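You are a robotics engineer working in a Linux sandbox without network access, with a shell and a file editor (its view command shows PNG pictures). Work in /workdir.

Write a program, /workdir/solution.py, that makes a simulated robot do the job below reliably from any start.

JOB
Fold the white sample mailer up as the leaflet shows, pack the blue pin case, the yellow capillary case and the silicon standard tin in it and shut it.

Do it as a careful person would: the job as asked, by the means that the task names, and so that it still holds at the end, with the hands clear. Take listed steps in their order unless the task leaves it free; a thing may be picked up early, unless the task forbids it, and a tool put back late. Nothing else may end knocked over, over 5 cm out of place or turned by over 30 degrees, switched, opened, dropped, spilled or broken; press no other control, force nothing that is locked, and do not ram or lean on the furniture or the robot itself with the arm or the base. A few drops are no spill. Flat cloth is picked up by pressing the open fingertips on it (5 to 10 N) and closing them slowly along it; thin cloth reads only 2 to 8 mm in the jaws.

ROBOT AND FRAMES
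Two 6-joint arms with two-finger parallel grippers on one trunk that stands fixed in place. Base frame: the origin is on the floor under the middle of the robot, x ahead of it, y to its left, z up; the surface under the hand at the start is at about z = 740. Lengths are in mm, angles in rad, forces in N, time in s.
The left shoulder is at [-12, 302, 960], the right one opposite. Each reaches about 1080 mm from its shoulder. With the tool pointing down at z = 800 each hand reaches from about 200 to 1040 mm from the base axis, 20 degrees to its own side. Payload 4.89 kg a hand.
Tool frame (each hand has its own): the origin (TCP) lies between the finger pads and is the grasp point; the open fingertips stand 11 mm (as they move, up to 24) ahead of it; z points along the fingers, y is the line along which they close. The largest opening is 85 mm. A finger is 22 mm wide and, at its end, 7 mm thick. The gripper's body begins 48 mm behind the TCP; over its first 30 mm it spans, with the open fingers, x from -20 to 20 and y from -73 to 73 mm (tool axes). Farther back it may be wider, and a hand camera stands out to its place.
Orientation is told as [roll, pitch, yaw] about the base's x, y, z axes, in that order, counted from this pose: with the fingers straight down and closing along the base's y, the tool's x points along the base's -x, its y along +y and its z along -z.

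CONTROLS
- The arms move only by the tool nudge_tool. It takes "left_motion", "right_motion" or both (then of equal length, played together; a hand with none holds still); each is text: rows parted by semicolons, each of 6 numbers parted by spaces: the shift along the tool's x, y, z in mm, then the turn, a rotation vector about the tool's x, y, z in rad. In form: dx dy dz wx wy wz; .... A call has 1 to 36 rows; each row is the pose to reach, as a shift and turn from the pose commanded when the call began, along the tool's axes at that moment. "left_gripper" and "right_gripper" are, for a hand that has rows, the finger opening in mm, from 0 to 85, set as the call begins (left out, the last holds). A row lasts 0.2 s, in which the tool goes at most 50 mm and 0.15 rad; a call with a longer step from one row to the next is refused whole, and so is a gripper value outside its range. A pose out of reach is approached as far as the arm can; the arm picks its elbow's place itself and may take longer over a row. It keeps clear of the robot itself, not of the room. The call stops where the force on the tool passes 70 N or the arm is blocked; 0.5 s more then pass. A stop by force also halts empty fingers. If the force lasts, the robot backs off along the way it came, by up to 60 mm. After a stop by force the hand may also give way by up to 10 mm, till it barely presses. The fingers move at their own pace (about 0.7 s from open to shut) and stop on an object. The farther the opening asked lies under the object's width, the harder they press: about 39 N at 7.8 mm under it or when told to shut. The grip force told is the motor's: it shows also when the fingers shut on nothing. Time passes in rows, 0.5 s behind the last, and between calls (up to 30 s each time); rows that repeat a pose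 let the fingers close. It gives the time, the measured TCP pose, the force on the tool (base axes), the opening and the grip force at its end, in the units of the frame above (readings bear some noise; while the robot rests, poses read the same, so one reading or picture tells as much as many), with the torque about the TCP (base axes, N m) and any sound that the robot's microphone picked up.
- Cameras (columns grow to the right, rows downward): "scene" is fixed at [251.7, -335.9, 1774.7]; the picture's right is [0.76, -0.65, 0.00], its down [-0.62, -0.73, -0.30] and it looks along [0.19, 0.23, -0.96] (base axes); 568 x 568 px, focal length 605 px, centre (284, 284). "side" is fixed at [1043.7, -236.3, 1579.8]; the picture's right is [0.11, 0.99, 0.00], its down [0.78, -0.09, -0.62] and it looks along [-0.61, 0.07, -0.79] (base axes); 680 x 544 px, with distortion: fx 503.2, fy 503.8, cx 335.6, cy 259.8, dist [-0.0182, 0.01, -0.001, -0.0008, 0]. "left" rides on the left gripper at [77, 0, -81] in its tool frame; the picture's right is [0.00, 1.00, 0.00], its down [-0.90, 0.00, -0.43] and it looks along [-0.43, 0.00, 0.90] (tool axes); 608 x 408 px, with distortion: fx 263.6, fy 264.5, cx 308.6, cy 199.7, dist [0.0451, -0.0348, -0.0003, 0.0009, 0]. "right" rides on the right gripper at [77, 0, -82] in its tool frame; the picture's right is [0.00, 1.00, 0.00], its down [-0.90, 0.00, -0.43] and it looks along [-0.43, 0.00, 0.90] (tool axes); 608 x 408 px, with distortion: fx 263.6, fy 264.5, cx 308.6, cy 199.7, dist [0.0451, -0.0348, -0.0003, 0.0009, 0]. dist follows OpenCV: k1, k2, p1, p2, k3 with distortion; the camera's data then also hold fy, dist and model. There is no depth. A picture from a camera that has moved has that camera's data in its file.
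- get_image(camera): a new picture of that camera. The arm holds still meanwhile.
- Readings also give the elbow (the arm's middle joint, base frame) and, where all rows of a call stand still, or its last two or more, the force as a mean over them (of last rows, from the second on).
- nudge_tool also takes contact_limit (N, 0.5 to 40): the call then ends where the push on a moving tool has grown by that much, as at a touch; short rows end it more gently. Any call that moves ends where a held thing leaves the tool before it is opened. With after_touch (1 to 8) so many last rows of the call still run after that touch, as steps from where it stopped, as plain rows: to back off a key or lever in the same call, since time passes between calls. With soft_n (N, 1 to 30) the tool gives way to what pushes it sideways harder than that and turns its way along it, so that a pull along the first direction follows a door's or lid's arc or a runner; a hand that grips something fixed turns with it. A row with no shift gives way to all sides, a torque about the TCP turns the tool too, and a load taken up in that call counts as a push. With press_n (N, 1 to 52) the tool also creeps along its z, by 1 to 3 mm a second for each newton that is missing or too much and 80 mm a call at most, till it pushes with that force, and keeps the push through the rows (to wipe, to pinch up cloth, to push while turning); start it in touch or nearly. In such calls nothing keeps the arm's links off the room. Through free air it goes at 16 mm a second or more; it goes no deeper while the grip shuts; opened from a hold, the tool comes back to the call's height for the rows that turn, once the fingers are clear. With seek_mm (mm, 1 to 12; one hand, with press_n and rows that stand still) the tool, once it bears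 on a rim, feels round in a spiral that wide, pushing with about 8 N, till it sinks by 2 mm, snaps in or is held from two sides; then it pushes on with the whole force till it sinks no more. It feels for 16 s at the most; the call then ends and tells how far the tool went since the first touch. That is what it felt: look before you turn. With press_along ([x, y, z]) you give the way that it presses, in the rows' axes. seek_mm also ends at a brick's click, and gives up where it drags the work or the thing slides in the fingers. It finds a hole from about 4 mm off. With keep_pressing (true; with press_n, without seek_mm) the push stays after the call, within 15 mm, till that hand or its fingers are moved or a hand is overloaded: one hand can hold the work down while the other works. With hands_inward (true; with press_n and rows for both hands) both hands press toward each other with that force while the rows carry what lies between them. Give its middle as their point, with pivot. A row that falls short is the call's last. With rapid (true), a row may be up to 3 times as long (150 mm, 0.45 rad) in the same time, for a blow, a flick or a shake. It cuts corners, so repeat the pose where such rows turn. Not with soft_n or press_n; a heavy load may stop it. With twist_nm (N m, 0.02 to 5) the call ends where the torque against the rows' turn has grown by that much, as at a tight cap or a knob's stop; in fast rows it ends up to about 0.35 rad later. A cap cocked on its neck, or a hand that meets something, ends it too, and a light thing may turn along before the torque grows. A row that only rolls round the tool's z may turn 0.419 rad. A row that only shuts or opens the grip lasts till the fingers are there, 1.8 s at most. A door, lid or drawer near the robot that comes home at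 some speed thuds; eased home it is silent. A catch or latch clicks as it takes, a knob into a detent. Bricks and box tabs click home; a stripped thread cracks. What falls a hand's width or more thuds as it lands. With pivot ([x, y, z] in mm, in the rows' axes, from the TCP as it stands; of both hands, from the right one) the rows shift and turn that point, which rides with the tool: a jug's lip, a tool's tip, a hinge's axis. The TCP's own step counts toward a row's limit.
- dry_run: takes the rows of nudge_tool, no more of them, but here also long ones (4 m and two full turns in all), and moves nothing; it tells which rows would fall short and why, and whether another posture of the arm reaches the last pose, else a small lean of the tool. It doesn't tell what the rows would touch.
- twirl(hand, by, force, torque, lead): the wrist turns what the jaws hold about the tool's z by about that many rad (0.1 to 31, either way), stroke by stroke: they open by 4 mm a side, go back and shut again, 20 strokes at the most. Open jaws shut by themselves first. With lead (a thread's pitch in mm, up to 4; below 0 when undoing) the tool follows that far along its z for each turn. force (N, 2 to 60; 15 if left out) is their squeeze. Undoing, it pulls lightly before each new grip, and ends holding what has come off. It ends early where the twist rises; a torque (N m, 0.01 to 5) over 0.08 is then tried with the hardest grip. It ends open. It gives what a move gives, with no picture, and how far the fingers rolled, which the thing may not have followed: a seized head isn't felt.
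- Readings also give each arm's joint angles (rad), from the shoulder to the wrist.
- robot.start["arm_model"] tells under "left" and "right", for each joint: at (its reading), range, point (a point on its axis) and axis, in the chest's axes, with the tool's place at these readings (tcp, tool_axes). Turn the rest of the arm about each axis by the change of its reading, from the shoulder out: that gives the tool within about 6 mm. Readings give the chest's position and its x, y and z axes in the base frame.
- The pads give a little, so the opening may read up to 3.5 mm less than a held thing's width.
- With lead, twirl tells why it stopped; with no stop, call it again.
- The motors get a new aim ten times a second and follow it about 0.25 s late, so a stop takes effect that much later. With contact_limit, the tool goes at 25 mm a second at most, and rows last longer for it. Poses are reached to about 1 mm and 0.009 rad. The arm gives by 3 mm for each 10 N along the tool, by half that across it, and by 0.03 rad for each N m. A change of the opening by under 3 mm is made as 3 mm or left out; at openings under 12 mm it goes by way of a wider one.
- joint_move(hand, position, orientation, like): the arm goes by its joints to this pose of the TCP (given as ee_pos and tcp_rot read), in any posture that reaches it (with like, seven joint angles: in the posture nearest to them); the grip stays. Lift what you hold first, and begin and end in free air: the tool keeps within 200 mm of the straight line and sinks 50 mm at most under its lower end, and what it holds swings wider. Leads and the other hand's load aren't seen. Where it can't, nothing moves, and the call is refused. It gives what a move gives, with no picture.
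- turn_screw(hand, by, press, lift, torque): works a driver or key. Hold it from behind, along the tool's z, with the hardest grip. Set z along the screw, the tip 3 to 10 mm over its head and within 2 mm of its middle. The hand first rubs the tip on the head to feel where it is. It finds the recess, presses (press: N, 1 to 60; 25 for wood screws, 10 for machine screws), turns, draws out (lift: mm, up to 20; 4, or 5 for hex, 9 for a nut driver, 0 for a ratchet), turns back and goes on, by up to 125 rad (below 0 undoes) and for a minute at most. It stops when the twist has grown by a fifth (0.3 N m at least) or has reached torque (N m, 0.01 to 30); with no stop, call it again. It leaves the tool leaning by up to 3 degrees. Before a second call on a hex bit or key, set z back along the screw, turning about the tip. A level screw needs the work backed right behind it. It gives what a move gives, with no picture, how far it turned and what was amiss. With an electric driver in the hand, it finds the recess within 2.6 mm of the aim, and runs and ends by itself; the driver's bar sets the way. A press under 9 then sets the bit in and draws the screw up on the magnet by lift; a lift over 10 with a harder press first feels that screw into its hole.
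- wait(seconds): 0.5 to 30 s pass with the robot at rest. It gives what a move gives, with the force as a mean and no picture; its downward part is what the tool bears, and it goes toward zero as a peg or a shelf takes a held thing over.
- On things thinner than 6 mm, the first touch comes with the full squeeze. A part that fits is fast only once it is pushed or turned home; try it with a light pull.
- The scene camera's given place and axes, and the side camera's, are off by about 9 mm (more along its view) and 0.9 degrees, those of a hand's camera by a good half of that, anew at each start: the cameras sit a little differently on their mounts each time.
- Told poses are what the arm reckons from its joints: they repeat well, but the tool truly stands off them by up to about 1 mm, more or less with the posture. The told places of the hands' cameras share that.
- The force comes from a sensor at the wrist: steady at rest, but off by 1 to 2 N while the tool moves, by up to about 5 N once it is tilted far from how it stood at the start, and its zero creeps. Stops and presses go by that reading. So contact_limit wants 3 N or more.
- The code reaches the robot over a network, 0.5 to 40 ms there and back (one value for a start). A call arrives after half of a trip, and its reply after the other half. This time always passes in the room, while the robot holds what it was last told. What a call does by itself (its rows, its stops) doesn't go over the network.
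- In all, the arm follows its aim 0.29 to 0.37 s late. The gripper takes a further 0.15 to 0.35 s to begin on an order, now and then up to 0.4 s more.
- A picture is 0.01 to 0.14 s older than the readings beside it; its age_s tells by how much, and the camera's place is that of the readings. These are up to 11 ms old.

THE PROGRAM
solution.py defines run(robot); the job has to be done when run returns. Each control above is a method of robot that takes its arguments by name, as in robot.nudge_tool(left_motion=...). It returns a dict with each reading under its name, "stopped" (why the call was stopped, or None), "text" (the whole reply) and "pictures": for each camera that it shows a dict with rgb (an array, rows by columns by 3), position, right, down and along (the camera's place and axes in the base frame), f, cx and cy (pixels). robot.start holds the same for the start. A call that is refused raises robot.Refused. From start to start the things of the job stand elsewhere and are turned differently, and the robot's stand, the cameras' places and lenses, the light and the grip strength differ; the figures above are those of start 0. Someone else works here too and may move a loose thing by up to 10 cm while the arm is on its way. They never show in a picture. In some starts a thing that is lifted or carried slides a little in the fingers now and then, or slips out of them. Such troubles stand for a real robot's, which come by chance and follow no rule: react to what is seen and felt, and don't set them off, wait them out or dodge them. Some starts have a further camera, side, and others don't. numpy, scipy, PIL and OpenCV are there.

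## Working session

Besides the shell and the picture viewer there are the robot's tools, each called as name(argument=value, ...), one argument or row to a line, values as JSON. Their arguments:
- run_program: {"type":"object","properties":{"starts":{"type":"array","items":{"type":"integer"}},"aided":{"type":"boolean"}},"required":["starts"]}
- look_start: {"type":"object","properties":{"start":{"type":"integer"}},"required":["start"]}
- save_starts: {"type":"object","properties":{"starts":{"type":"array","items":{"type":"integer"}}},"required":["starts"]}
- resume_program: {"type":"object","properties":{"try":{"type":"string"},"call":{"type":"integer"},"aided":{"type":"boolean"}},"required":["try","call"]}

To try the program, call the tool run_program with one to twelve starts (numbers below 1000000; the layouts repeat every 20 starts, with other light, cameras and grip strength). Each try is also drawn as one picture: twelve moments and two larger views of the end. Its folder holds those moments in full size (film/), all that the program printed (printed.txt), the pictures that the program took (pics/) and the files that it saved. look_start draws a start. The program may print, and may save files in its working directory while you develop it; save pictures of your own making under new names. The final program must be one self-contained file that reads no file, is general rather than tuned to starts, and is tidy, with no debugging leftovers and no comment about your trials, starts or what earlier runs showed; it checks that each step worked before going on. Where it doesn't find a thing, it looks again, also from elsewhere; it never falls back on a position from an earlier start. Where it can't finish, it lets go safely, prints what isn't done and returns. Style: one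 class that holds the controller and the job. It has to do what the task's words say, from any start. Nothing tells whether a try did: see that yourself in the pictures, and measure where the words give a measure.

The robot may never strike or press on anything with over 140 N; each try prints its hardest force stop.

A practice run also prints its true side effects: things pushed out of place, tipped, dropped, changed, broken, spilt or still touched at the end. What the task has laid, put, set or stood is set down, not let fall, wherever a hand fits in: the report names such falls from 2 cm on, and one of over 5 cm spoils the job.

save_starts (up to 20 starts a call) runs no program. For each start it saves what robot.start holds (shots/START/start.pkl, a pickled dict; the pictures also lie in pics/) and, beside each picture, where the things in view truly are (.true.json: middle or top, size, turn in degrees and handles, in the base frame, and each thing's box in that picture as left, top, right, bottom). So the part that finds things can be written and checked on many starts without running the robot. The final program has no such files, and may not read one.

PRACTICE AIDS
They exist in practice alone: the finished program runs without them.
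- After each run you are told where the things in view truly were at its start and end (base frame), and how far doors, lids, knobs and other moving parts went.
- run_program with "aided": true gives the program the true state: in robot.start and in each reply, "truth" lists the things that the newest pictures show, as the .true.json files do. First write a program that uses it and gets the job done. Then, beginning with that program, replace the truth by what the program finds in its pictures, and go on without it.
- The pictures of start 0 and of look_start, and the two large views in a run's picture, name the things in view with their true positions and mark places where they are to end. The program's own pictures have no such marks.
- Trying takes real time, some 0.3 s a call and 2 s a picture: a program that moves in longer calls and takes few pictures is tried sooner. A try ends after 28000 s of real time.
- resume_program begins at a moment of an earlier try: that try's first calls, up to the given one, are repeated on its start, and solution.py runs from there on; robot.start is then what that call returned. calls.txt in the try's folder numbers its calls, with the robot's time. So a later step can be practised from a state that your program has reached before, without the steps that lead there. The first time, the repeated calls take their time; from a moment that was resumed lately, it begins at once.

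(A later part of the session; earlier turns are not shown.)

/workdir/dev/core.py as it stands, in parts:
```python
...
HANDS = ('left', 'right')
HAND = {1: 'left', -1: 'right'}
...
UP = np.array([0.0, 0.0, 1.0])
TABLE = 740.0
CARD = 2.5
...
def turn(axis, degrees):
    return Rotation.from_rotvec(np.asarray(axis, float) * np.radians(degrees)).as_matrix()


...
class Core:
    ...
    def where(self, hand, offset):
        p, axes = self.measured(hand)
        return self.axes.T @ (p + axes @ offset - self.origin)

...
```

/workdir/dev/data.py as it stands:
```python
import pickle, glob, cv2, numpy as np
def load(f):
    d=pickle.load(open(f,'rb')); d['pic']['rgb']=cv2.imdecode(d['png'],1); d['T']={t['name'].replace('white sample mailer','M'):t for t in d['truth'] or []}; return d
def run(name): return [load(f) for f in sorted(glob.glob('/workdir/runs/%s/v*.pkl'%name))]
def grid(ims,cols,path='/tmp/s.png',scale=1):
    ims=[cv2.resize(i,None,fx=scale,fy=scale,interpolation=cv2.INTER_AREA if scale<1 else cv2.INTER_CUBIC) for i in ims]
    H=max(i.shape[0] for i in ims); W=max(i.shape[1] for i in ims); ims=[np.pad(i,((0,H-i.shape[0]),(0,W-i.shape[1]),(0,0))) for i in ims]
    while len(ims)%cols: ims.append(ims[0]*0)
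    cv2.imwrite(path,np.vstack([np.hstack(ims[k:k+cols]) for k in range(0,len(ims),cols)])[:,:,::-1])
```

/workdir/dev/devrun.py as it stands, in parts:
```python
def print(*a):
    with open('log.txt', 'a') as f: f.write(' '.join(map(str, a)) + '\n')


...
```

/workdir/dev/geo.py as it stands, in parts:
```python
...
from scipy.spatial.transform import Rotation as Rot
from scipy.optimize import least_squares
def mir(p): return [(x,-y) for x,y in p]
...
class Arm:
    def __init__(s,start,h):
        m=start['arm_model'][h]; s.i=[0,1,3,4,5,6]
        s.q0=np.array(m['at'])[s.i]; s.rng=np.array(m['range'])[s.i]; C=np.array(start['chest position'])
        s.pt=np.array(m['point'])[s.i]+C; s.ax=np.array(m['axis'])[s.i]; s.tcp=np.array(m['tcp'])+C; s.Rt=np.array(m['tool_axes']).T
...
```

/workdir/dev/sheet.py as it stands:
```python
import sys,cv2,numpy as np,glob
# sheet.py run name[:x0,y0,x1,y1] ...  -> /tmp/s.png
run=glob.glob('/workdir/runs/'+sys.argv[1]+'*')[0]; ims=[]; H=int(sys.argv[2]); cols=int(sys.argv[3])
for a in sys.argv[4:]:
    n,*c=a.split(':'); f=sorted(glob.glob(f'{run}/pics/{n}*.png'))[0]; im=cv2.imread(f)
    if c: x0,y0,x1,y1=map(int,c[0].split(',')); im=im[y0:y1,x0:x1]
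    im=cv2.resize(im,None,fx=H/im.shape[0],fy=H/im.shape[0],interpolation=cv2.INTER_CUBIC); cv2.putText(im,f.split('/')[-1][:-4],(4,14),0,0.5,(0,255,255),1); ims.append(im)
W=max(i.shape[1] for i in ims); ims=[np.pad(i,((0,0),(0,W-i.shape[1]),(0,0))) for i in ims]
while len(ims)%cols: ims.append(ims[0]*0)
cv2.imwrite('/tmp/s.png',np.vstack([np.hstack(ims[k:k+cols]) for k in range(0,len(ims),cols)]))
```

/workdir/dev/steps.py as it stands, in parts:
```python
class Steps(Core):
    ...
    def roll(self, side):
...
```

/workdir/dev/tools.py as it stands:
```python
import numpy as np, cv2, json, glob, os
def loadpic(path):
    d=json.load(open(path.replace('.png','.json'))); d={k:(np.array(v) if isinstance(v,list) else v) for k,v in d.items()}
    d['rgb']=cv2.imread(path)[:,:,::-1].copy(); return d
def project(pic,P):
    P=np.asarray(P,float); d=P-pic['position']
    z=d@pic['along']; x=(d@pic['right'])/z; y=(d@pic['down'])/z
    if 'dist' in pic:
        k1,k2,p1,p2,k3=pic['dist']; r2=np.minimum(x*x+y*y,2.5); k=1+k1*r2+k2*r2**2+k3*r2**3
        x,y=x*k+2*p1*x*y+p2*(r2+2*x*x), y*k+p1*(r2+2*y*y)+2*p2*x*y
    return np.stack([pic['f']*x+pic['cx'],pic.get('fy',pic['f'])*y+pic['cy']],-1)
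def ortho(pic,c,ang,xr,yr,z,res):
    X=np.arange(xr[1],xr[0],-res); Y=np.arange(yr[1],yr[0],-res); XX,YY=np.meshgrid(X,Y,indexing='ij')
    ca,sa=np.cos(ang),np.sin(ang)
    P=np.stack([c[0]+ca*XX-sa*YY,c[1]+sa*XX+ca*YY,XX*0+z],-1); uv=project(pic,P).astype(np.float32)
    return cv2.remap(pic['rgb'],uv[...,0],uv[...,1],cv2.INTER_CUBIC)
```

View /tmp/s.png

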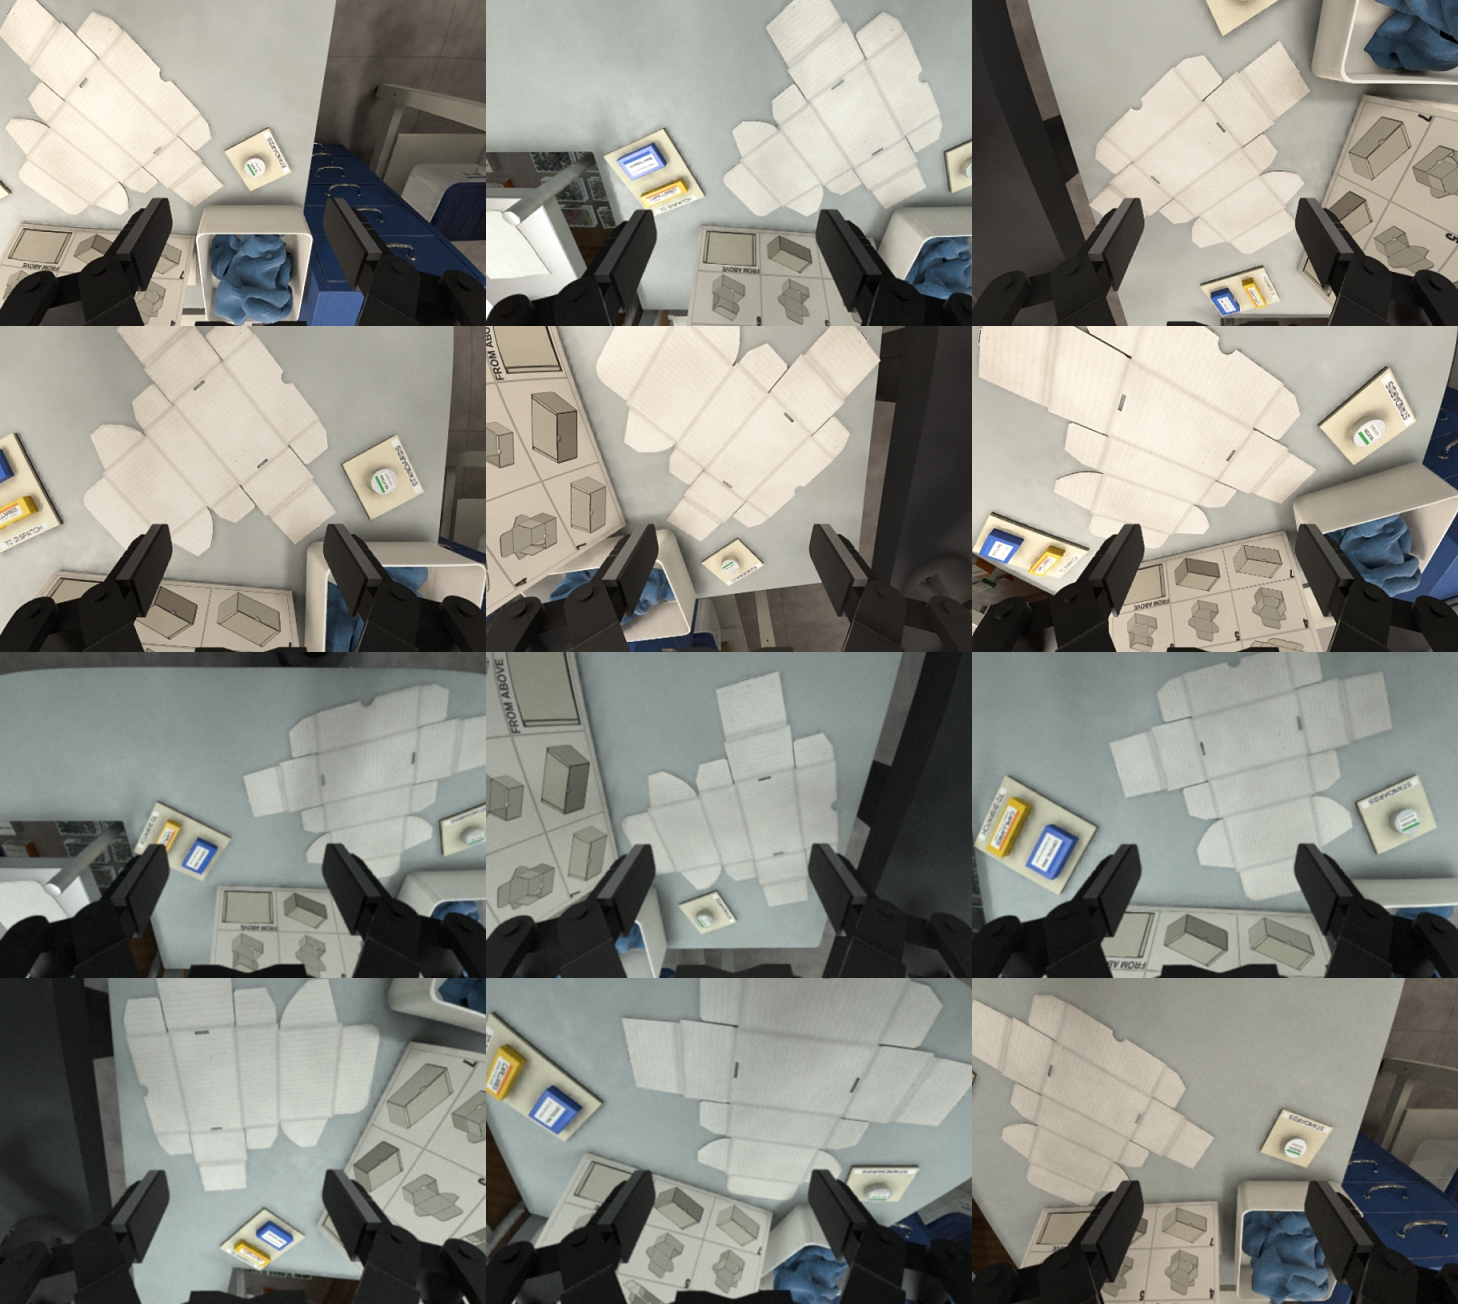

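```bash
cd /workdir && cat > dev/vision.py <<'EOF'


from types import SimpleNamespace
from scipy.optimize import least_squares


def blank():
    """The mailer's panels as they lie flat: parent, direction away from the crease, outline starting with the crease."""
    panels = {
        'base': (None, None, [(-51.5, -88), (51.5, -88), (51.5, 88), (-51.5, 88)]),
        'front': ('base', (-1, 0), [(-51.5, -85), (-51.5, 85), (-119.5, 85), (-119.5, -85)]),
        'back': ('base', (1, 0), [(51.5, -85), (51.5, 85), (119.5, 85), (119.5, -85)]),
        'lid': ('back', (1, 0), [(119.5, -77), (119.5, 77), (219, 77), (219, -77)]),
        'tuck': ('lid', (1, 0), [(219, -72), (219, 72), (262, 72), (275, 65), (280, 52), (280, -52), (275, -65), (262, -72)])}
    ear = [(115.7, 84.7), (54, 84.7), (54, 128), (58, 132), (100, 132), (115.7, 105.7)]
    for side, name in HAND.items():
        for part, parent, outline in (
                ('back ear', 'back', ear),
                ('front ear', 'front', [(-x, y) for x, y in ear]),
                ('wing', 'lid', [(213, 77), (122, 77), (126, 92), (135, 106), (150, 124), (165, 136), (193, 136)]),
                ('wall', 'base', [(-53, 88), (53, 88), (53, 156), (-53, 156)]),
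                ('ridge', name + ' wall', [(-53, 156), (53, 156), (53, 163), (-53, 163)]),
                ('liner', name + ' ridge', [(-48, 163), (48, 163), (45.5, 229), (-45.5, 229)])):
            panels[name + ' ' + part] = (parent, (0, side), [(x, side * y) for x, y in outline])
    return panels


def borders(outline):
    """The sides of a convex outline: their starts, their ends and their outward normals."""
    a = np.array(outline, float)
    b = np.roll(a, -1, axis=0)
    out = (b - a)[:, ::-1] * [1, -1] / np.linalg.norm(b - a, axis=1, keepdims=True)
    return a, b, out * np.sign(out[0] @ (a[0] - a.mean(0)))


def dots(outline, spacing=4.0):
    """Points all along an outline, and the outward normal at each."""
    rows = []
    for a, b, out in zip(*borders(outline)):
        n = max(1, round(np.linalg.norm(b - a) / spacing))
        rows += [(*(a + (b - a) * (k + 0.5) / n), 0, *out, 0) for k in range(n)]
    return np.hsplit(np.array(rows), 2)


def within(outline, points, margin=0.0):
    a, _, out = borders(outline)
    return (points[:, :2] @ out.T - (a * out).sum(1)).max(1) < margin


PANELS = blank()
NAMES = list(PANELS)


def mailer_edges():
    """Points on the mailer's edges: their panel, place, outward normal and the crease they lie on (-1: a cut edge, -2: a slot)."""
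    parts = []
    for index, (name, (parent, _, outline)) in enumerate(PANELS.items()):
        points, out = dots(outline)
        crease = np.full(len(points), -1)
        for other, (its_parent, _, its_outline) in PANELS.items():
            if name == its_parent or other == parent:
                crease[within(its_outline, points, 0.4)] = index if other == parent else NAMES.index(other)
        keep = (name != 'front') | (np.abs(points[:, 1]) > 13) | (crease >= 0)
        parts.append(np.column_stack([np.full(len(points), index), points, out, crease])[keep])
    parts.append([(0, x, side * 81, CARD / 2, 0, 1, 0, -2) for side in HAND for x in np.linspace(-9, 9, 7)])
    table = np.vstack(parts)
    return table[:, 0].astype(int), table[:, 1:4], table[:, 4:7], table[:, 7].astype(int)


EDGE_PANEL, EDGE_POINT, EDGE_OUT, EDGE_CREASE = mailer_edges()


def frames(state):
    """The rotation and shift that take each panel from the flat blank to its place in the room."""
    placed = {'base': (turn(UP, state['heading']), np.array([state['x'], state['y'], TABLE + CARD / 2]))}
    for name in NAMES[1:]:
        parent, (dx, dy), outline = PANELS[name]
        fold, crease = turn((dy, -dx, 0), state[name]), np.array([*outline[0], 0])
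        spin, shift = placed[parent]
        placed[name] = spin @ fold, shift + spin @ (crease - fold @ crease)
    return [np.array(column) for column in zip(*placed.values())]


def make_view(picture, camera):
    """A picture without distortion, with its camera and the derivatives that edges are found by."""
    lens = np.array([[picture['f'], 0, picture['cx']], [0, picture.get('fy', picture['f']), picture['cy']], [0, 0, 1]])
    rgb = cv2.undistort(np.ascontiguousarray(picture['rgb']), lens, np.array(picture.get('dist', np.zeros(5)), float))
    log = np.log(rgb.astype(np.float32) + 10)
    light = cv2.GaussianBlur(log.mean(2), (0, 0), 0.8)
    warmth = cv2.GaussianBlur(log[..., 0] - log[..., 2], (0, 0), 1.2)
    dark = (light < np.percentile(light, 70) - 0.75).astype(np.uint8)
    hidden = cv2.dilate(cv2.morphologyEx(dark, cv2.MORPH_OPEN, np.ones((7, 7))) | (rgb.max(2) == 0), np.ones((9, 9)))
    sobel = lambda image, dx, dy: cv2.Sobel(image, -1, dx, dy) / (8 if dx + dy == 1 else 4)
    slopes = np.dstack([sobel(light, 1, 0), sobel(light, 0, 1), 1.5 * sobel(warmth, 1, 0), 1.5 * sobel(warmth, 0, 1)])
    bends = np.dstack([sobel(light, 2, 0), sobel(light, 1, 1), sobel(light, 0, 2), 1 - hidden.astype(np.float32)])
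    return SimpleNamespace(camera=camera, lens=lens, log=log, slopes=slopes, bends=bends, position=np.array(picture['position'], float),
                           axes=np.array([picture['right'], picture['down'], picture['along']], float))


def projection(view, mounts):
    """The camera's place and its matrix, corrected by its mount's shift (mm), turn (degrees) and zoom (per cent)."""
    mount = mounts[view.camera]
    zoom = np.diag([1 + mount[6] / 100] * 2 + [1])
    return view.position + mount[:3] @ view.axes, view.lens @ zoom @ turn(mount[3:6], 1) @ view.axes


def pixels(camera, points):
    seen = (points - camera[0]) @ camera[1].T
    return seen[..., :2] / np.maximum(seen[..., 2:], 1)


def sample(image, uv):
    uv = np.ascontiguousarray(uv, np.float32)
    return cv2.remap(image, uv.reshape(len(uv), -1, 2), None, cv2.INTER_LINEAR).reshape(*uv.shape[:-1], -1)


def contrast(slopes, bends, nx, ny):
    """How strong a step, and how strong a dark line, runs across the direction (nx, ny)."""
    lx, ly, wx, wy = np.moveaxis(slopes, -1, 0)
    xx, xy, yy, shown = np.moveaxis(bends, -1, 0)
    step = np.hypot(lx * nx + ly * ny, wx * nx + wy * ny) - 0.7 * np.abs(lx * ny - ly * nx)
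    line = 0.6 * (xx * nx * nx + 2 * xy * nx * ny + yy * ny * ny)
    return np.maximum(step, 0) * shown, np.maximum(line, 0) * shown


def clearness(strength):
    return strength ** 2 / (strength ** 2 + 0.02 ** 2)


def on_image(view, camera, points, along):
    """Where points on edges show, the edges' normals there, and whether the picture shows these places."""
    uv = pixels(camera, points)
    normal = (pixels(camera, points + along) - uv)[:, ::-1] * [1, -1]
    length = np.linalg.norm(normal, axis=1)
    return uv, normal / np.maximum(length, 1e-6)[:, None], (sample(view.bends, uv)[:, 3] > 0.9) & (length > 0.2)


def mailer_marks(state, view, camera):
    """The points of the mailer's edges that a view shows, and a function that places them for any state."""
    spins, shifts = frames(state)
    spin = spins[EDGE_PANEL]
    points = np.einsum('nij,nj->ni', spin, EDGE_POINT) + shifts[EDGE_PANEL]
    out, ray = np.einsum('nij,nj->ni', spin, EDGE_OUT), camera[0] - points
    facing = np.sign((ray * spin[:, :, 2]).sum(1))[:, None]
    uv, normal, shown = on_image(view, camera, points, np.cross(out, spin[:, :, 2]))
    thickness = np.abs(((pixels(camera, points + CARD * spin[:, :, 2]) - uv) * normal).sum(1))
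    line = (EDGE_CREASE == -2) | (EDGE_CREASE == -1) & ((ray * out).sum(1) > 0) & (thickness > 1.1)
    shown &= (EDGE_CREASE < 0) | (np.abs([state.get(name, 0) for name in NAMES])[EDGE_CREASE] > 35)
    distance = np.linalg.norm(ray, axis=1)
    for index, (_, _, outline) in enumerate(PANELS.values()):
        start, way = (points - shifts[index]) @ spins[index], ray @ spins[index] / distance[:, None]
        reach = -start[:, 2] / np.where(np.abs(way[:, 2]) < 1e-6, 1e-6, way[:, 2])
        shown &= ~((reach > 2) & (EDGE_PANEL != index) & within(outline, start + reach[:, None] * way, 1.5))
    local, panel = (EDGE_POINT + ~line[:, None] * facing * CARD / 2 * UP)[shown], EDGE_PANEL[shown]

    def place(placed):
        return np.einsum('nij,nj->ni', placed[0][panel], local) + placed[1][panel]
    points = place((spins, shifts))
    return SimpleNamespace(place=place, points=points, uv=pixels(camera, points), normal=normal[shown], line=line[shown], panel=panel)


def match(view, marks, reach):
    """How far along its normal each mark's edge lies in the picture, and how clear it is."""
    if not len(marks.uv):
        return np.zeros(0), np.zeros(0)
    offsets = np.arange(-reach - 0.5, reach + 0.6, 0.5)
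    uv = marks.uv[:, None] + offsets[:, None] * marks.normal[:, None]
    step, line = contrast(sample(view.slopes, uv), sample(view.bends, uv), marks.normal[:, :1], marks.normal[:, 1:])
    strength = np.where(marks.line[:, None], line, step)
    before, here, after = strength[:, :-2], strength[:, 1:-1], strength[:, 2:]
    merit = clearness(here) * ((here > before) & (here >= after))
    best = np.arange(len(uv)), np.argmax(merit * (here + 1e-6) ** 0.3 * np.exp(-0.5 * (offsets[1:-1] / reach) ** 2), axis=1)
    vertex = 0.25 * (after - before)[best] / np.maximum((2 * here - before - after)[best], 1e-6)
    return offsets[1:-1][best[1]] + np.clip(vertex, -0.25, 0.25), merit[best]


def fit_mailer(state, free, views, mounts, reaches=(6, 3, 2), calibrate=False):
    """Moves the free values of the state, and if asked the cameras' mounts, till the model lies on the pictures' edges."""
    names = sorted({view.camera for view in views}) if calibrate else []
    first = np.r_[[state[name] for name in free], np.zeros(7 * len(names))]
    spread = np.r_[[8 if name in PANELS else 20 for name in free], [6, 6, 6, 0.7, 0.7, 0.7, 0.5] * len(names)]
    values = np.concatenate([first[:len(free)]] + [mounts[name] for name in names])

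    def unpack(values):
        return {**state, **dict(zip(free, values))}, {**mounts, **dict(zip(names, values[len(free):].reshape(-1, 7)))}

    for reach in reaches:
        now, now_mounts = unpack(values)
        marks = [mailer_marks(now, view, projection(view, now_mounts)) for view in views]
        found = [match(view, m, reach) for view, m in zip(views, marks)]

        def misfit(values):
            trial, trial_mounts = unpack(values)
            placed = frames(trial)
            return np.concatenate([(values - first) / spread] + [
                weight * (((pixels(projection(view, trial_mounts), m.place(placed)) - m.uv) * m.normal).sum(1) - offset)
                for view, m, (offset, weight) in zip(views, marks, found)])
        values = least_squares(misfit, values, loss='cauchy', f_scale=reach / 4, x_scale=spread, max_nfev=12).x
    return unpack(values)


def support(state, views, mounts, reach=1.5):
    """For each panel, how many of its marks the views show and how many of these lie on clear edges."""
    shown, met = np.zeros(len(NAMES)), np.zeros(len(NAMES))
    for view in views:
        marks = mailer_marks(state, view, projection(view, mounts))
        offset, clear = match(view, marks, reach)
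        shown += np.bincount(marks.panel, minlength=len(NAMES))
        met += np.bincount(marks.panel, clear * np.exp(-0.5 * (offset / reach) ** 2), len(NAMES))
    return shown, met


def search_mailer(state, views, mounts, span, angles):
    """The best few places of the mailer within a span of where the state has it, turned by any of the angles."""
    steps = np.arange(-span, span + 1, 8.0)
    shifts = np.stack(np.meshgrid(steps, steps, [0.0], indexing='ij'), -1).reshape(-1, 3)
    scores = np.zeros((len(angles), len(shifts)), np.float32)
    for view in views:
        camera, (height, width) = projection(view, mounts), view.log.shape[:2]
        maps = []
        for angle in np.arange(12) * np.pi / 12:
            clear = cv2.dilate(clearness(contrast(view.slopes, view.bends, np.cos(angle), np.sin(angle))[0]).astype(np.float32), np.ones((5, 5)))
            maps.append(np.pad((cv2.GaussianBlur(clear, (0, 0), 2) - cv2.GaussianBlur(clear, (0, 0), 14)) * view.bends[..., 3], 1))
        maps, moved = np.array(maps), (shifts @ camera[1].T).astype(np.float32)
        for score, angle in zip(scores, angles):
            marks = mailer_marks({**state, 'heading': state['heading'] + angle}, SimpleNamespace(bends=None), camera)
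            seen = ((marks.points[::3] - camera[0]) @ camera[1].T).astype(np.float32)[:, None] + moved
            depth = np.maximum(seen[..., 2], 1)
            way = np.round(np.arctan2(marks.normal[::3, 1], marks.normal[::3, 0]) * 12 / np.pi).astype(int) % 12
            score += maps[way[:, None], np.clip(seen[..., 1] / depth + 1.5, 0, height + 1).astype(int),
                          np.clip(seen[..., 0] / depth + 1.5, 0, width + 1).astype(int)].sum(0)
    cube = scores.reshape(len(angles), len(steps), len(steps))
    peaks = np.argwhere(cube == maximum_filter(cube, 5))
    peaks = peaks[np.argsort(-cube[tuple(peaks.T)])[:4]]
    return [{**state, 'heading': state['heading'] + angles[k], 'x': state['x'] + steps[i], 'y': state['y'] + steps[j]} for k, i, j in peaks], cube[tuple(peaks.T)]
EOF
python3 - <<'EOF'
s=open('/workdir/dev/vision.py').read()
s=s.replace("from scipy.optimize import least_squares","from scipy.ndimage import maximum_filter\nfrom scipy.optimize import least_squares")
s=s.replace("""    return uv, normal / np.maximum(length, 1e-6)[:, None], (sample(view.bends, uv)[:, 3] > 0.9) & (length > 0.2)""",
"""    return uv, normal / np.maximum(length, 1e-6)[:, None], (length > 0.2) & (view is None or sample(view.bends, uv)[:, 3] > 0.9)""")
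s=s.replace("SimpleNamespace(bends=None)","None")
open('/workdir/dev/vision.py','w').write(s)
EOF
cat > dev/vt.py <<'EOF'
import sys,time; sys.path.insert(0,'/workdir/dev')
from data import *
exec(open('/workdir/dev/core.py').read()+open('/workdir/dev/vision.py').read())
np.set_printoptions(suppress=True,precision=2,linewidth=200)
M0={c:np.zeros(7) for c in ('left','right','scene','side')}
FLAT=dict(x=420.,y=0.,heading=0.,**{n:0. for n in NAMES[1:]})
def draw(view,state,mounts,scale=2,crop=True):
    im=np.clip(np.exp(view.log)-10,0,255).astype(np.uint8); im=cv2.resize(im,None,fx=scale,fy=scale,interpolation=cv2.INTER_CUBIC)
    m=mailer_marks(state,view,projection(view,mounts)); off,cl=match(view,m,1.5)
    for p,l,c in zip(m.uv,m.line,cl):
        q=((p+0.5)*scale-0.5)*16; cv2.circle(im,(int(q[0]),int(q[1])),16,((255,0,0) if c<0.4 else (0,0,255) if l else (0,200,0)),-1,cv2.LINE_AA,4)
    if crop and len(m.uv):
        a=np.maximum((m.uv.min(0)-15)*scale,0).astype(int); b=((m.uv.max(0)+15)*scale).astype(int); im=im[a[1]:b[1],a[0]:b[0]]
    return im
def pose(s): return np.array([s['x'],s['y'],s['heading']])
def calib(D):
    V=[make_view(d['pic'],d['cam']) for d in D[:10]]
    c,sc=search_mailer(FLAT,V[:2],M0,240,np.arange(-90,91,3.))
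    s,m=fit_mailer(c[0],['x','y','heading'],V[:2],M0,(12,8,5),True)
    s,m=fit_mailer(s,['x','y','heading'],V,m,(12,8,5,3,2),True)
    return V,s,m,c,sc
EOF
cat > /tmp/t.py <<'EOF'
exec(open('/workdir/dev/vt.py').read())
ims=[]
for r in ('036_start13','036_start20','036_start47','036_start12'):
    D=run(r); t=time.time(); V,s,m,c,sc=calib(D); T=[d['T']['M'] for d in D if 'M' in d['T']][0]
    print(r,pose(c[0]),sc,pose(s),T['centre'],T['yaw']+90,'%.1fs'%(time.time()-t)); print(m['left'],m['right'])
    for v in V:
        s1,_=fit_mailer(s,['x','y','heading'],[v],m,(3,2)); a,b=support(s,[v],m); print('   ',pose(s1)-pose(s),'%.2f'%(b.sum()/a.sum()),end='')
    print(); ims.append(draw(V[3],s,m))
grid(ims[::2],2)
EOF
python3 /tmp/t.py
```

```text
036_start13 [404.  88. -51.] [168.91  51.34  47.82  42.93] [405.46  84.2  -50.27] [406.0, 83.0, 741.0] -50.0 3.1s
[-0.27 -0.25 -1.48  0.45 -0.38  0.08  0.68] [-1.78 -3.54  4.09  0.43 -0.08 -0.22  0.7 ]
    [ 0.12  0.17 -0.04] 0.82    [ 0.01 -0.23 -0.03] 0.83    [-0.26  0.1  -0.07] 0.82    [-0.28 -0.03  0.07] 0.82    [0.05 0.08 0.05] 0.81    [ 0.18  0.1  -0.02] 0.83    [-0.24  0.23 -0.  ] 0.83    [-0.06  0.15 -0.01] 0.83    [ 0.29 -0.07  0.01] 0.83    [ 0.16 -0.17 -0.05] 0.82
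036_start20 [ 460. -152.  -33.] [173.59  50.33  49.15  41.22] [ 463.59 -154.9   -32.46] [463.0, -155.0, 741.0] -32.0 3.3s
[-1.99 -1.35  8.03  0.81  0.19  0.01  0.21] [-4.04  2.58 -3.26 -0.37  0.27 -0.22  0.45]
    [ 0.28  0.2  -0.05] 0.83    [ 0.15 -0.17 -0.04] 0.78    [-0.26  0.19 -0.03] 0.80    [-0.45 -0.28  0.03] 0.80    [ 0.14 -0.03 -0.  ] 0.80    [ 0.39  0.24 -0.01] 0.85    [-0.15 -0.09 -0.02] 0.79    [-0.27 -0.11  0.01] 0.80    [0.12 0.01 0.01] 0.80    [0.13 0.08 0.08] 0.80
036_start47 [356. -48.  15.] [145.31  48.93  46.08  44.33] [359.62 -41.54  14.06] [360.0, -43.0, 741.0] 14.0 3.1s
[ 1.28  2.27 -6.13  0.39 -0.09  0.15  0.42] [ 1.68  5.1   3.57  0.18 -0.54 -0.09 -0.56]
    [-0.3   0.04  0.01] 0.83    [-0.16 -0.11 -0.03] 0.79    [-0.55  0.42 -0.02] 0.82    [0.29 0.36 0.08] 0.84    [0.7  0.44 0.03] 0.83    [ 0.08  0.12 -0.01] 0.84    [-0.8  -0.52 -0.03] 0.76    [ 0.    0.08 -0.  ] 0.80    [ 0.47 -0.64 -0.03] 0.78    [ 0.07 -0.51 -0.07] 0.82
036_start12 [468.  16.   0.] [179.35  57.57  50.18  49.44] [466.46  18.     0.67] [466.0, 17.0, 741.0] 0.0 3.0s
[ 2.43 -0.67 -3.32 -0.45  0.39  0.34  0.53] [-2.21 -2.75 -6.08  0.39 -0.11  0.2   0.84]
    [ 0.05  0.22 -0.06] 0.84    [-0.12  0.19 -0.01] 0.85    [-0.07 -0.6  -0.02] 0.83    [-0.41 -0.1   0.  ] 0.81    [-0.21 -0.59  0.11] 0.82    [ 0.08 -0.33 -0.03] 0.84    [ 0.8   0.21 -0.03] 0.81    [-0.05  0.13  0.03] 0.84    [0.07 0.52 0.  ] 0.84    [ 0.08  0.05 -0.05] 0.85
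```

```bash
cd /workdir && cat > /tmp/t.py <<'EOF'
exec(open('/workdir/dev/vt.py').read())
res=0.3; X=np.arange(292,-130,-res); Y=np.arange(0,245,res); XX,YY=np.meshgrid(X,Y,indexing='xy')
acc=np.zeros(XX.shape+(3,)); W=np.zeros(XX.shape)
import pickle; C={}
for r in ('036_start13','036_start20','036_start47','036_start12'):
    D=run(r); V,s,m,c,sc=calib(D); C[r]=(s,m)
    for v in V:
        s1,_=fit_mailer(s,['x','y','heading'],[v],m,(3,2)); R=turn(UP,s1['heading']); cam=projection(v,m)
        for sg in (1,-1):
            P=np.stack([XX,sg*YY,XX*0+2.5],-1)@R.T+[s1['x'],s1['y'],740]; uv=pixels(cam,P).astype(np.float32)
            im=cv2.remap(v.log,uv,None,cv2.INTER_CUBIC); ok=cv2.remap(v.bends[...,3],uv,None,cv2.INTER_LINEAR)>0.99
            d=np.linalg.norm(P-cam[0],axis=-1); w=ok*((cam[0][2]-740)/d/d*300)**6
            ref=np.median(im[ok&(YY<80)&(XX<200)&(XX>-100)],0) if ok[(YY<80)].any() else 0
            acc+=(im-ref)*w[...,None]; W+=w
pickle.dump(C,open('/tmp/calib.pkl','wb'))
im=np.clip(190+acc/np.maximum(W,1e-9)[...,None]*450,0,255).astype(np.uint8).copy()
px=lambda x,y:(int((292-x)/res*16),int(y/res*16))
for n,(_,_,o) in PANELS.items():
    for p in dots(o,3)[0]: cv2.circle(im,px(*p[:2]),12,(255,0,0),-1,cv2.LINE_AA,4)
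    for p in o: cv2.circle(im,px(*p),30,(0,0,255),-1,cv2.LINE_AA,4)
for x in range(-120,291,20): cv2.putText(im,str(x),(px(x,0)[0]//16-10,810),0,0.4,(0,0,200)); cv2.line(im,(px(x,0)[0]//16,785),(px(x,0)[0]//16,797),(0,0,200))
for y in range(20,241,20): cv2.putText(im,str(y),(12,px(0,y)[1]//16+4),0,0.4,(0,0,200)); cv2.line(im,(0,px(0,y)[1]//16),(10,px(0,y)[1]//16),(0,0,200))
grid([im],1)
EOF
python3 /tmp/t.py
```

```text
(no output)
```

View /tmp/s.png

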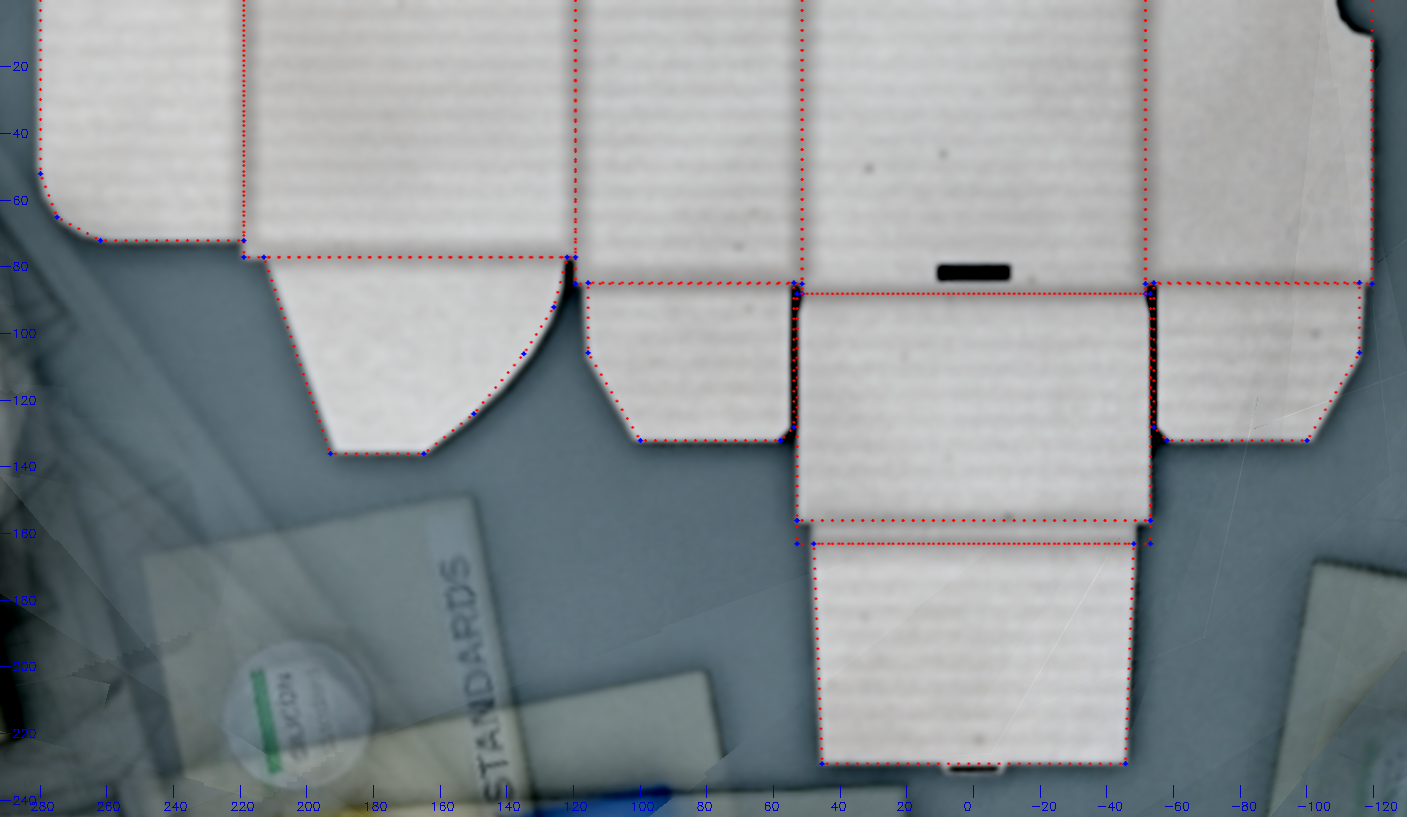

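```bash
cd /workdir && python3 - <<'EOF'
s=open('/workdir/dev/vision.py').read()
s=s.replace("[(219, -72), (219, 72), (262, 72), (275, 65), (280, 52), (280, -52), (275, -65), (262, -72)]","[(219, -72.5), (219, 72.5), (262, 72.5), (275, 66), (280, 53), (280, -53), (275, -66), (262, -72.5)]")
s=s.replace("[(115.7, 84.7), (54, 84.7), (54, 128), (58, 132), (100, 132), (115.7, 105.7)]","[(116.5, 84.7), (54.5, 84.7), (54.5, 128), (58, 132.3), (100.5, 132.3), (116.5, 105.7)]")
s=s.replace("[(213, 77), (122, 77), (126, 92), (135, 106), (150, 124), (165, 136), (193, 136)]","[(213, 77), (122, 77), (125.3, 92), (134, 106.5), (149, 124), (165, 136), (193, 136)]")
s=s.replace("[(-53, 156), (53, 156), (53, 163), (-53, 163)]","[(-49, 156), (49, 156), (49, 163), (-49, 163)]").replace("side * 81, CARD","side * 81.7, CARD")
s+='''

def merit(state, views, mounts, reach=2.5):
    shown, met = support(state, views, mounts, reach)
    return met.sum() - 0.4 * shown.sum()


def sweep(state, name, low, high, views, mounts):
    """The state with the angle of one crease that fits the pictures best."""
    step = {'back': 1.5, 'lid': 2}.get(name, 3)
    return max(({**state, name: angle} for angle in np.arange(low, high + 0.1, step)), key=lambda trial: merit(trial, views, mounts))
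'''
open('/workdir/dev/vision.py','w').write(s)
s=open('/workdir/dev/vt.py').read()
s+='''
from tools import loadpic
def old(run,name):
    f=glob.glob('/workdir/runs/%s*/pics/%s*.png'%(run,name))[0]; return make_view(loadpic(f),f[:-4].split('_')[-1])
POSE=['x','y','heading']
def short(s): return '%.1f %.1f %.1f | '%tuple(pose(s))+' '.join('%s=%.0f'%(''.join(w[0] for w in n.split()[:-1])+n.split()[-1][:3].title(),s[n]) for n in NAMES[1:] if abs(s[n])>1.5)
def both(**k): return {sd+' '+n.replace('_',' '):v for n,v in k.items() for sd in HANDS}
'''
open('/workdir/dev/vt.py','w').write(s)
EOF
for r in 022 029 030 032; do echo $r $(ls runs/${r}_start12/pics | grep -v scene | grep png | tr -d '\n' | sed 's/.png/ /g'); grep ^loc runs/${r}_start12/log.txt | cut -c1-170; done
cat > /tmp/t.py <<'EOF'
exec(open('/workdir/dev/vt.py').read())
V,s0,m,c,sc=calib(run('036_start12')); print(pose(s0),m); pickle.dump(m,open('/tmp/m12.pkl','wb'))
EOF
python3 /tmp/t.py
```

```text
022 077_left 080_right 086_left 092_right 094_right 099_left 103_right 107_right 111_left 116_right 121_left 123_left 127_right 131_left 134_left 137_left 141_left 142_right 144_left 148_right 161_right 166_right 169_right 172_right 175_right 178_right 181_right 184_right 187_right 190_right 194_right 198_left 199_right
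loc t=108 [469.0, 17.0, 742.0] -88.0  lFroEar=-7 rFroEar=-7
loc t=108 [469.0, 17.0, 742.0] -88.0  lFroEar=-7 rFroEar=-7
loc t=113 [469.0, 17.0, 741.0] -88.0  Bacw=79 Frow=84 lFroEar=-7
loc t=132 [469.0, 17.0, 741.0] -88.0  Bacw=72 Frow=84 lFroEar=-7 rFroEar=-7
loc t=148 [471.0, 19.0, 742.0] -88.0  lFroEar=-7 rBacEar=85 rFroEar=80
loc t=152 [471.0, 19.0, 742.0] -88.0  Bacw=73 Frow=70 rBacEar=86 rFroEar=80
loc t=171 [471.0, 18.0, 742.0] -87.0  Bacw=74 Frow=70 lFroEar=-7 rBacEar=87 rFroEar=80
loc t=192 [475.0, 17.0, 741.0] -88.0  lBacEar=87 lFroEar=80 lLidWin=3 rBacEar=86 rFroEar=80
loc t=200 [475.0, 17.0, 741.0] -88.0  Bacw=76 Frow=82 lBacEar=87 lFroEar=80 lLidWin=3 rBacEar=85 rFroEar=80
loc t=226 [473.0, 17.0, 741.0] -86.0  Bacw=76 Frow=86 lBacEar=87 lFroEar=81 lLidWin=3
029 238_right 241_right 244_right 247_right 250_right 254_right 257_right
loc t=272 [473.0, 17.0, 742.0] -86.0  lBacEar=87 lFroEar=81 lLidWin=3 rFroEar=89 rInnw=102 rOutw=90 rwTop=77
030 263_right 267_left 280_left 285_left 289_left 293_left 297_left 311_left 315_left 320_left 321_right
loc t=287 [473.0, 17.0, 741.0] -86.0  lBacEar=87 lFroEar=81 lLidWin=3 rFroEar=89 rInnw=85 rOutw=90 rwTop=95
loc t=287 [473.0, 17.0, 741.0] -86.0  lBacEar=87 lFroEar=81 lLidWin=3 rFroEar=89 rInnw=85 rOutw=90 rwTop=95
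loc t=294 [473.0, 17.0, 741.0] -86.0  Bacw=88 Frow=88 lBacEar=87 lFroEar=81 lLidWin=3 rInnw=85 rOutw=90 rwTop=95
loc t=320 [474.0, 17.0, 741.0] -87.0  Bacw=88 Frow=88 rBacEar=90 rInnw=85 rOutw=90 rwTop=94
032 289_left 293_left 297_left 301_left 306_left 309_left 312_left 315_left 318_left 322_left 326_left 332_left 333_right
loc t=315 [475.0, 17.0, 741.0] -87.0  Bacw=88 Frow=88 lBacEar=87 lFroEar=87 lOutw=30 rBacEar=89 rFroEar=89 rInnw=85 rOutw=90 rwTop=95
loc t=322 [473.0, 18.0, 741.0] -87.0  Bacw=88 Frow=88 lFroEar=87 rBacEar=90 rInnw=86 rOutw=90 rwTop=94
[466.46  18.02   0.66] {'left': array([ 2.39, -0.5 , -3.08, -0.46,  0.39,  0.34,  0.4 ]), 'right': array([-2.24, -2.68, -5.69,  0.38, -0.1 ,  0.2 ,  0.65]), 'scene': array([0., 0., 0., 0., 0., 0., 0.]), 'side': array([0., 0., 0., 0., 0., 0., 0.])}
```

```bash
cd /workdir && cat > /tmp/t.py <<'EOF'
exec(open('/workdir/dev/vt.py').read())
m=pickle.load(open('/tmp/m12.pkl','rb'))
B={**FLAT,'x':466.,'y':20.,'heading':0.}
W={**B,'front':85,'back':85}; E={**W,**both(back_ear=88,front_ear=88)}; L={**E,'front':89,'back':89,**both(wall=90,ridge=94,liner=85)}
ears=list(both(back_ear=0,front_ear=0))
cases=[([('022','077'),('022','080')],W,{'back':(40,110),'front':(40,110)}),
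 ([('022','141'),('022','142')],E,{'back':(50,100),'front':(50,100),**{e:(0,130) for e in ears}}),
 ([('030','320'),('030','321')],{**E,'right wall':90,'right ridge':94,'right liner':85},{'left wall':(0,95),'left ridge':(0,100),'left liner':(0,100)}),
 ([('033','404'),('033','405')],L,{'lid':(-50,30)}),
 ([('035','464'),('035','467')],{**L,'lid':-20},{'lid':(-50,30),'left wing':(0,130),'right wing':(0,130)}),
 ([('035','542'),('035','543')],{**L,'lid':90,'tuck':90,**both(wing=96)},{'lid':(40,95)})]
ims=[]
for pics,s,sw in cases:
    V=[old(*p) for p in pics]; t=time.time()
    s,_=fit_mailer(s,POSE,V,m,(8,5))
    for n,(a,b) in sw.items(): s=sweep(s,n,a,b,V,m)
    s,_=fit_mailer(s,POSE+[n for n in NAMES[1:] if s[n] or n in sw],V,m,(4,3,2))
    a,b=support(s,V,m); print(pics,short(s),'%.2f n=%d %.1fs'%(b.sum()/a.sum(),a.sum(),time.time()-t))
    ims+=[draw(v,s,m) for v in V]
ims=[cv2.resize(i,None,fx=min(1,480/max(i.shape[:2])),fy=min(1,480/max(i.shape[:2])),interpolation=cv2.INTER_AREA) for i in ims]
grid(ims,4)
EOF
python3 /tmp/t.py
```

```text
[('022', '077'), ('022', '080')] 470.1 18.4 1.8 | Fro=84 Bac=84 0.66 n=1116 0.7s
[('022', '141'), ('022', '142')] 475.4 17.4 2.6 | Fro=82 Bac=77 lbEar=87 lfEar=80 rbEar=85 rfEar=80 0.74 n=1497 2.1s
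[('030', '320'), ('030', '321')] 474.1 18.2 2.8 | Fro=82 Bac=88 lbEar=88 lfEar=90 lWal=87 lRid=-8 rbEar=84 rfEar=79 rWal=89 rRid=91 rLin=94 0.58 n=1348 1.1s
[('033', '404'), ('033', '405')] 473.1 24.6 3.0 | Fro=89 Bac=90 Lid=-24 lbEar=88 lfEar=88 lWal=89 lRid=92 lLin=80 rbEar=85 rfEar=84 rWal=89 rRid=89 rLin=85 0.72 n=1225 0.6s
[('035', '464'), ('035', '467')] 470.5 26.9 5.8 | Fro=89 Bac=91 Lid=-23 lbEar=87 lfEar=88 lWin=96 lWal=90 lRid=136 lLin=2 rbEar=85 rfEar=89 rWal=89 rRid=90 rLin=89 0.70 n=1213 1.3s
[('035', '542'), ('035', '543')] 469.7 24.1 4.2 | Fro=88 Bac=91 Lid=91 Tuc=191 lbEar=80 lfEar=88 lWin=96 lWal=89 lRid=103 lLin=84 rbEar=88 rfEar=88 rWin=94 rWal=89 rRid=95 rLin=47 0.49 n=843 0.5s
```

View /tmp/s.png

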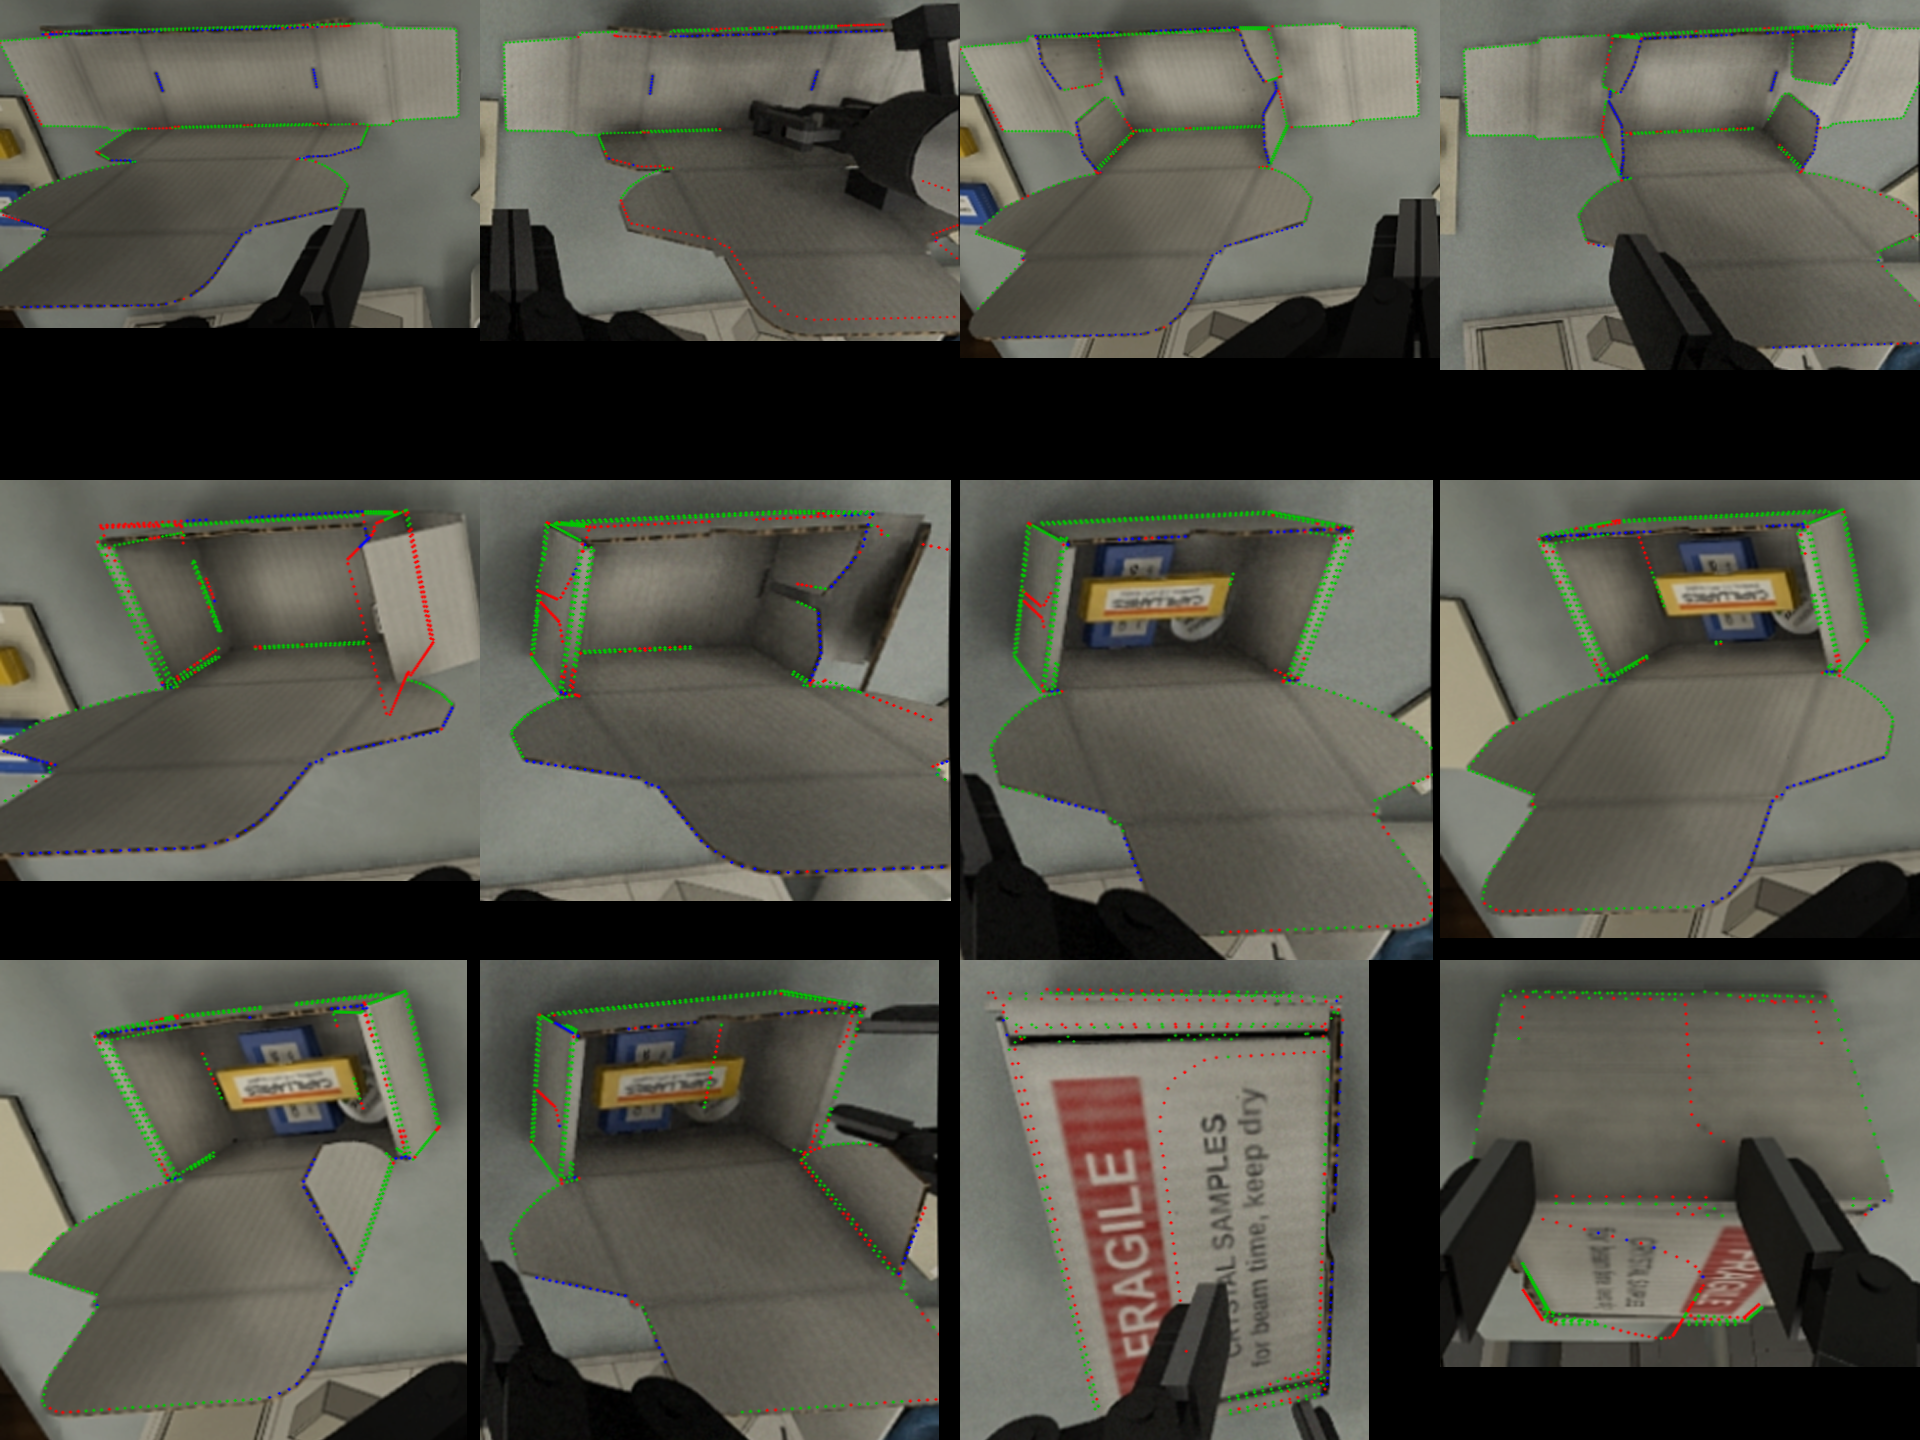

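```bash
cd /workdir && python3 dev/sheet.py 033 290 3 349_left:150,60,470,350 371_right:150,60,470,350 354_left:150,60,470,350 376_right:150,60,470,350 395_right:150,60,470,350 363_left:150,0,470,290 382_right:150,0,470,290 346_left:300,100,500,281 367_right:150,100,350,281
```

```text
(no output)
```

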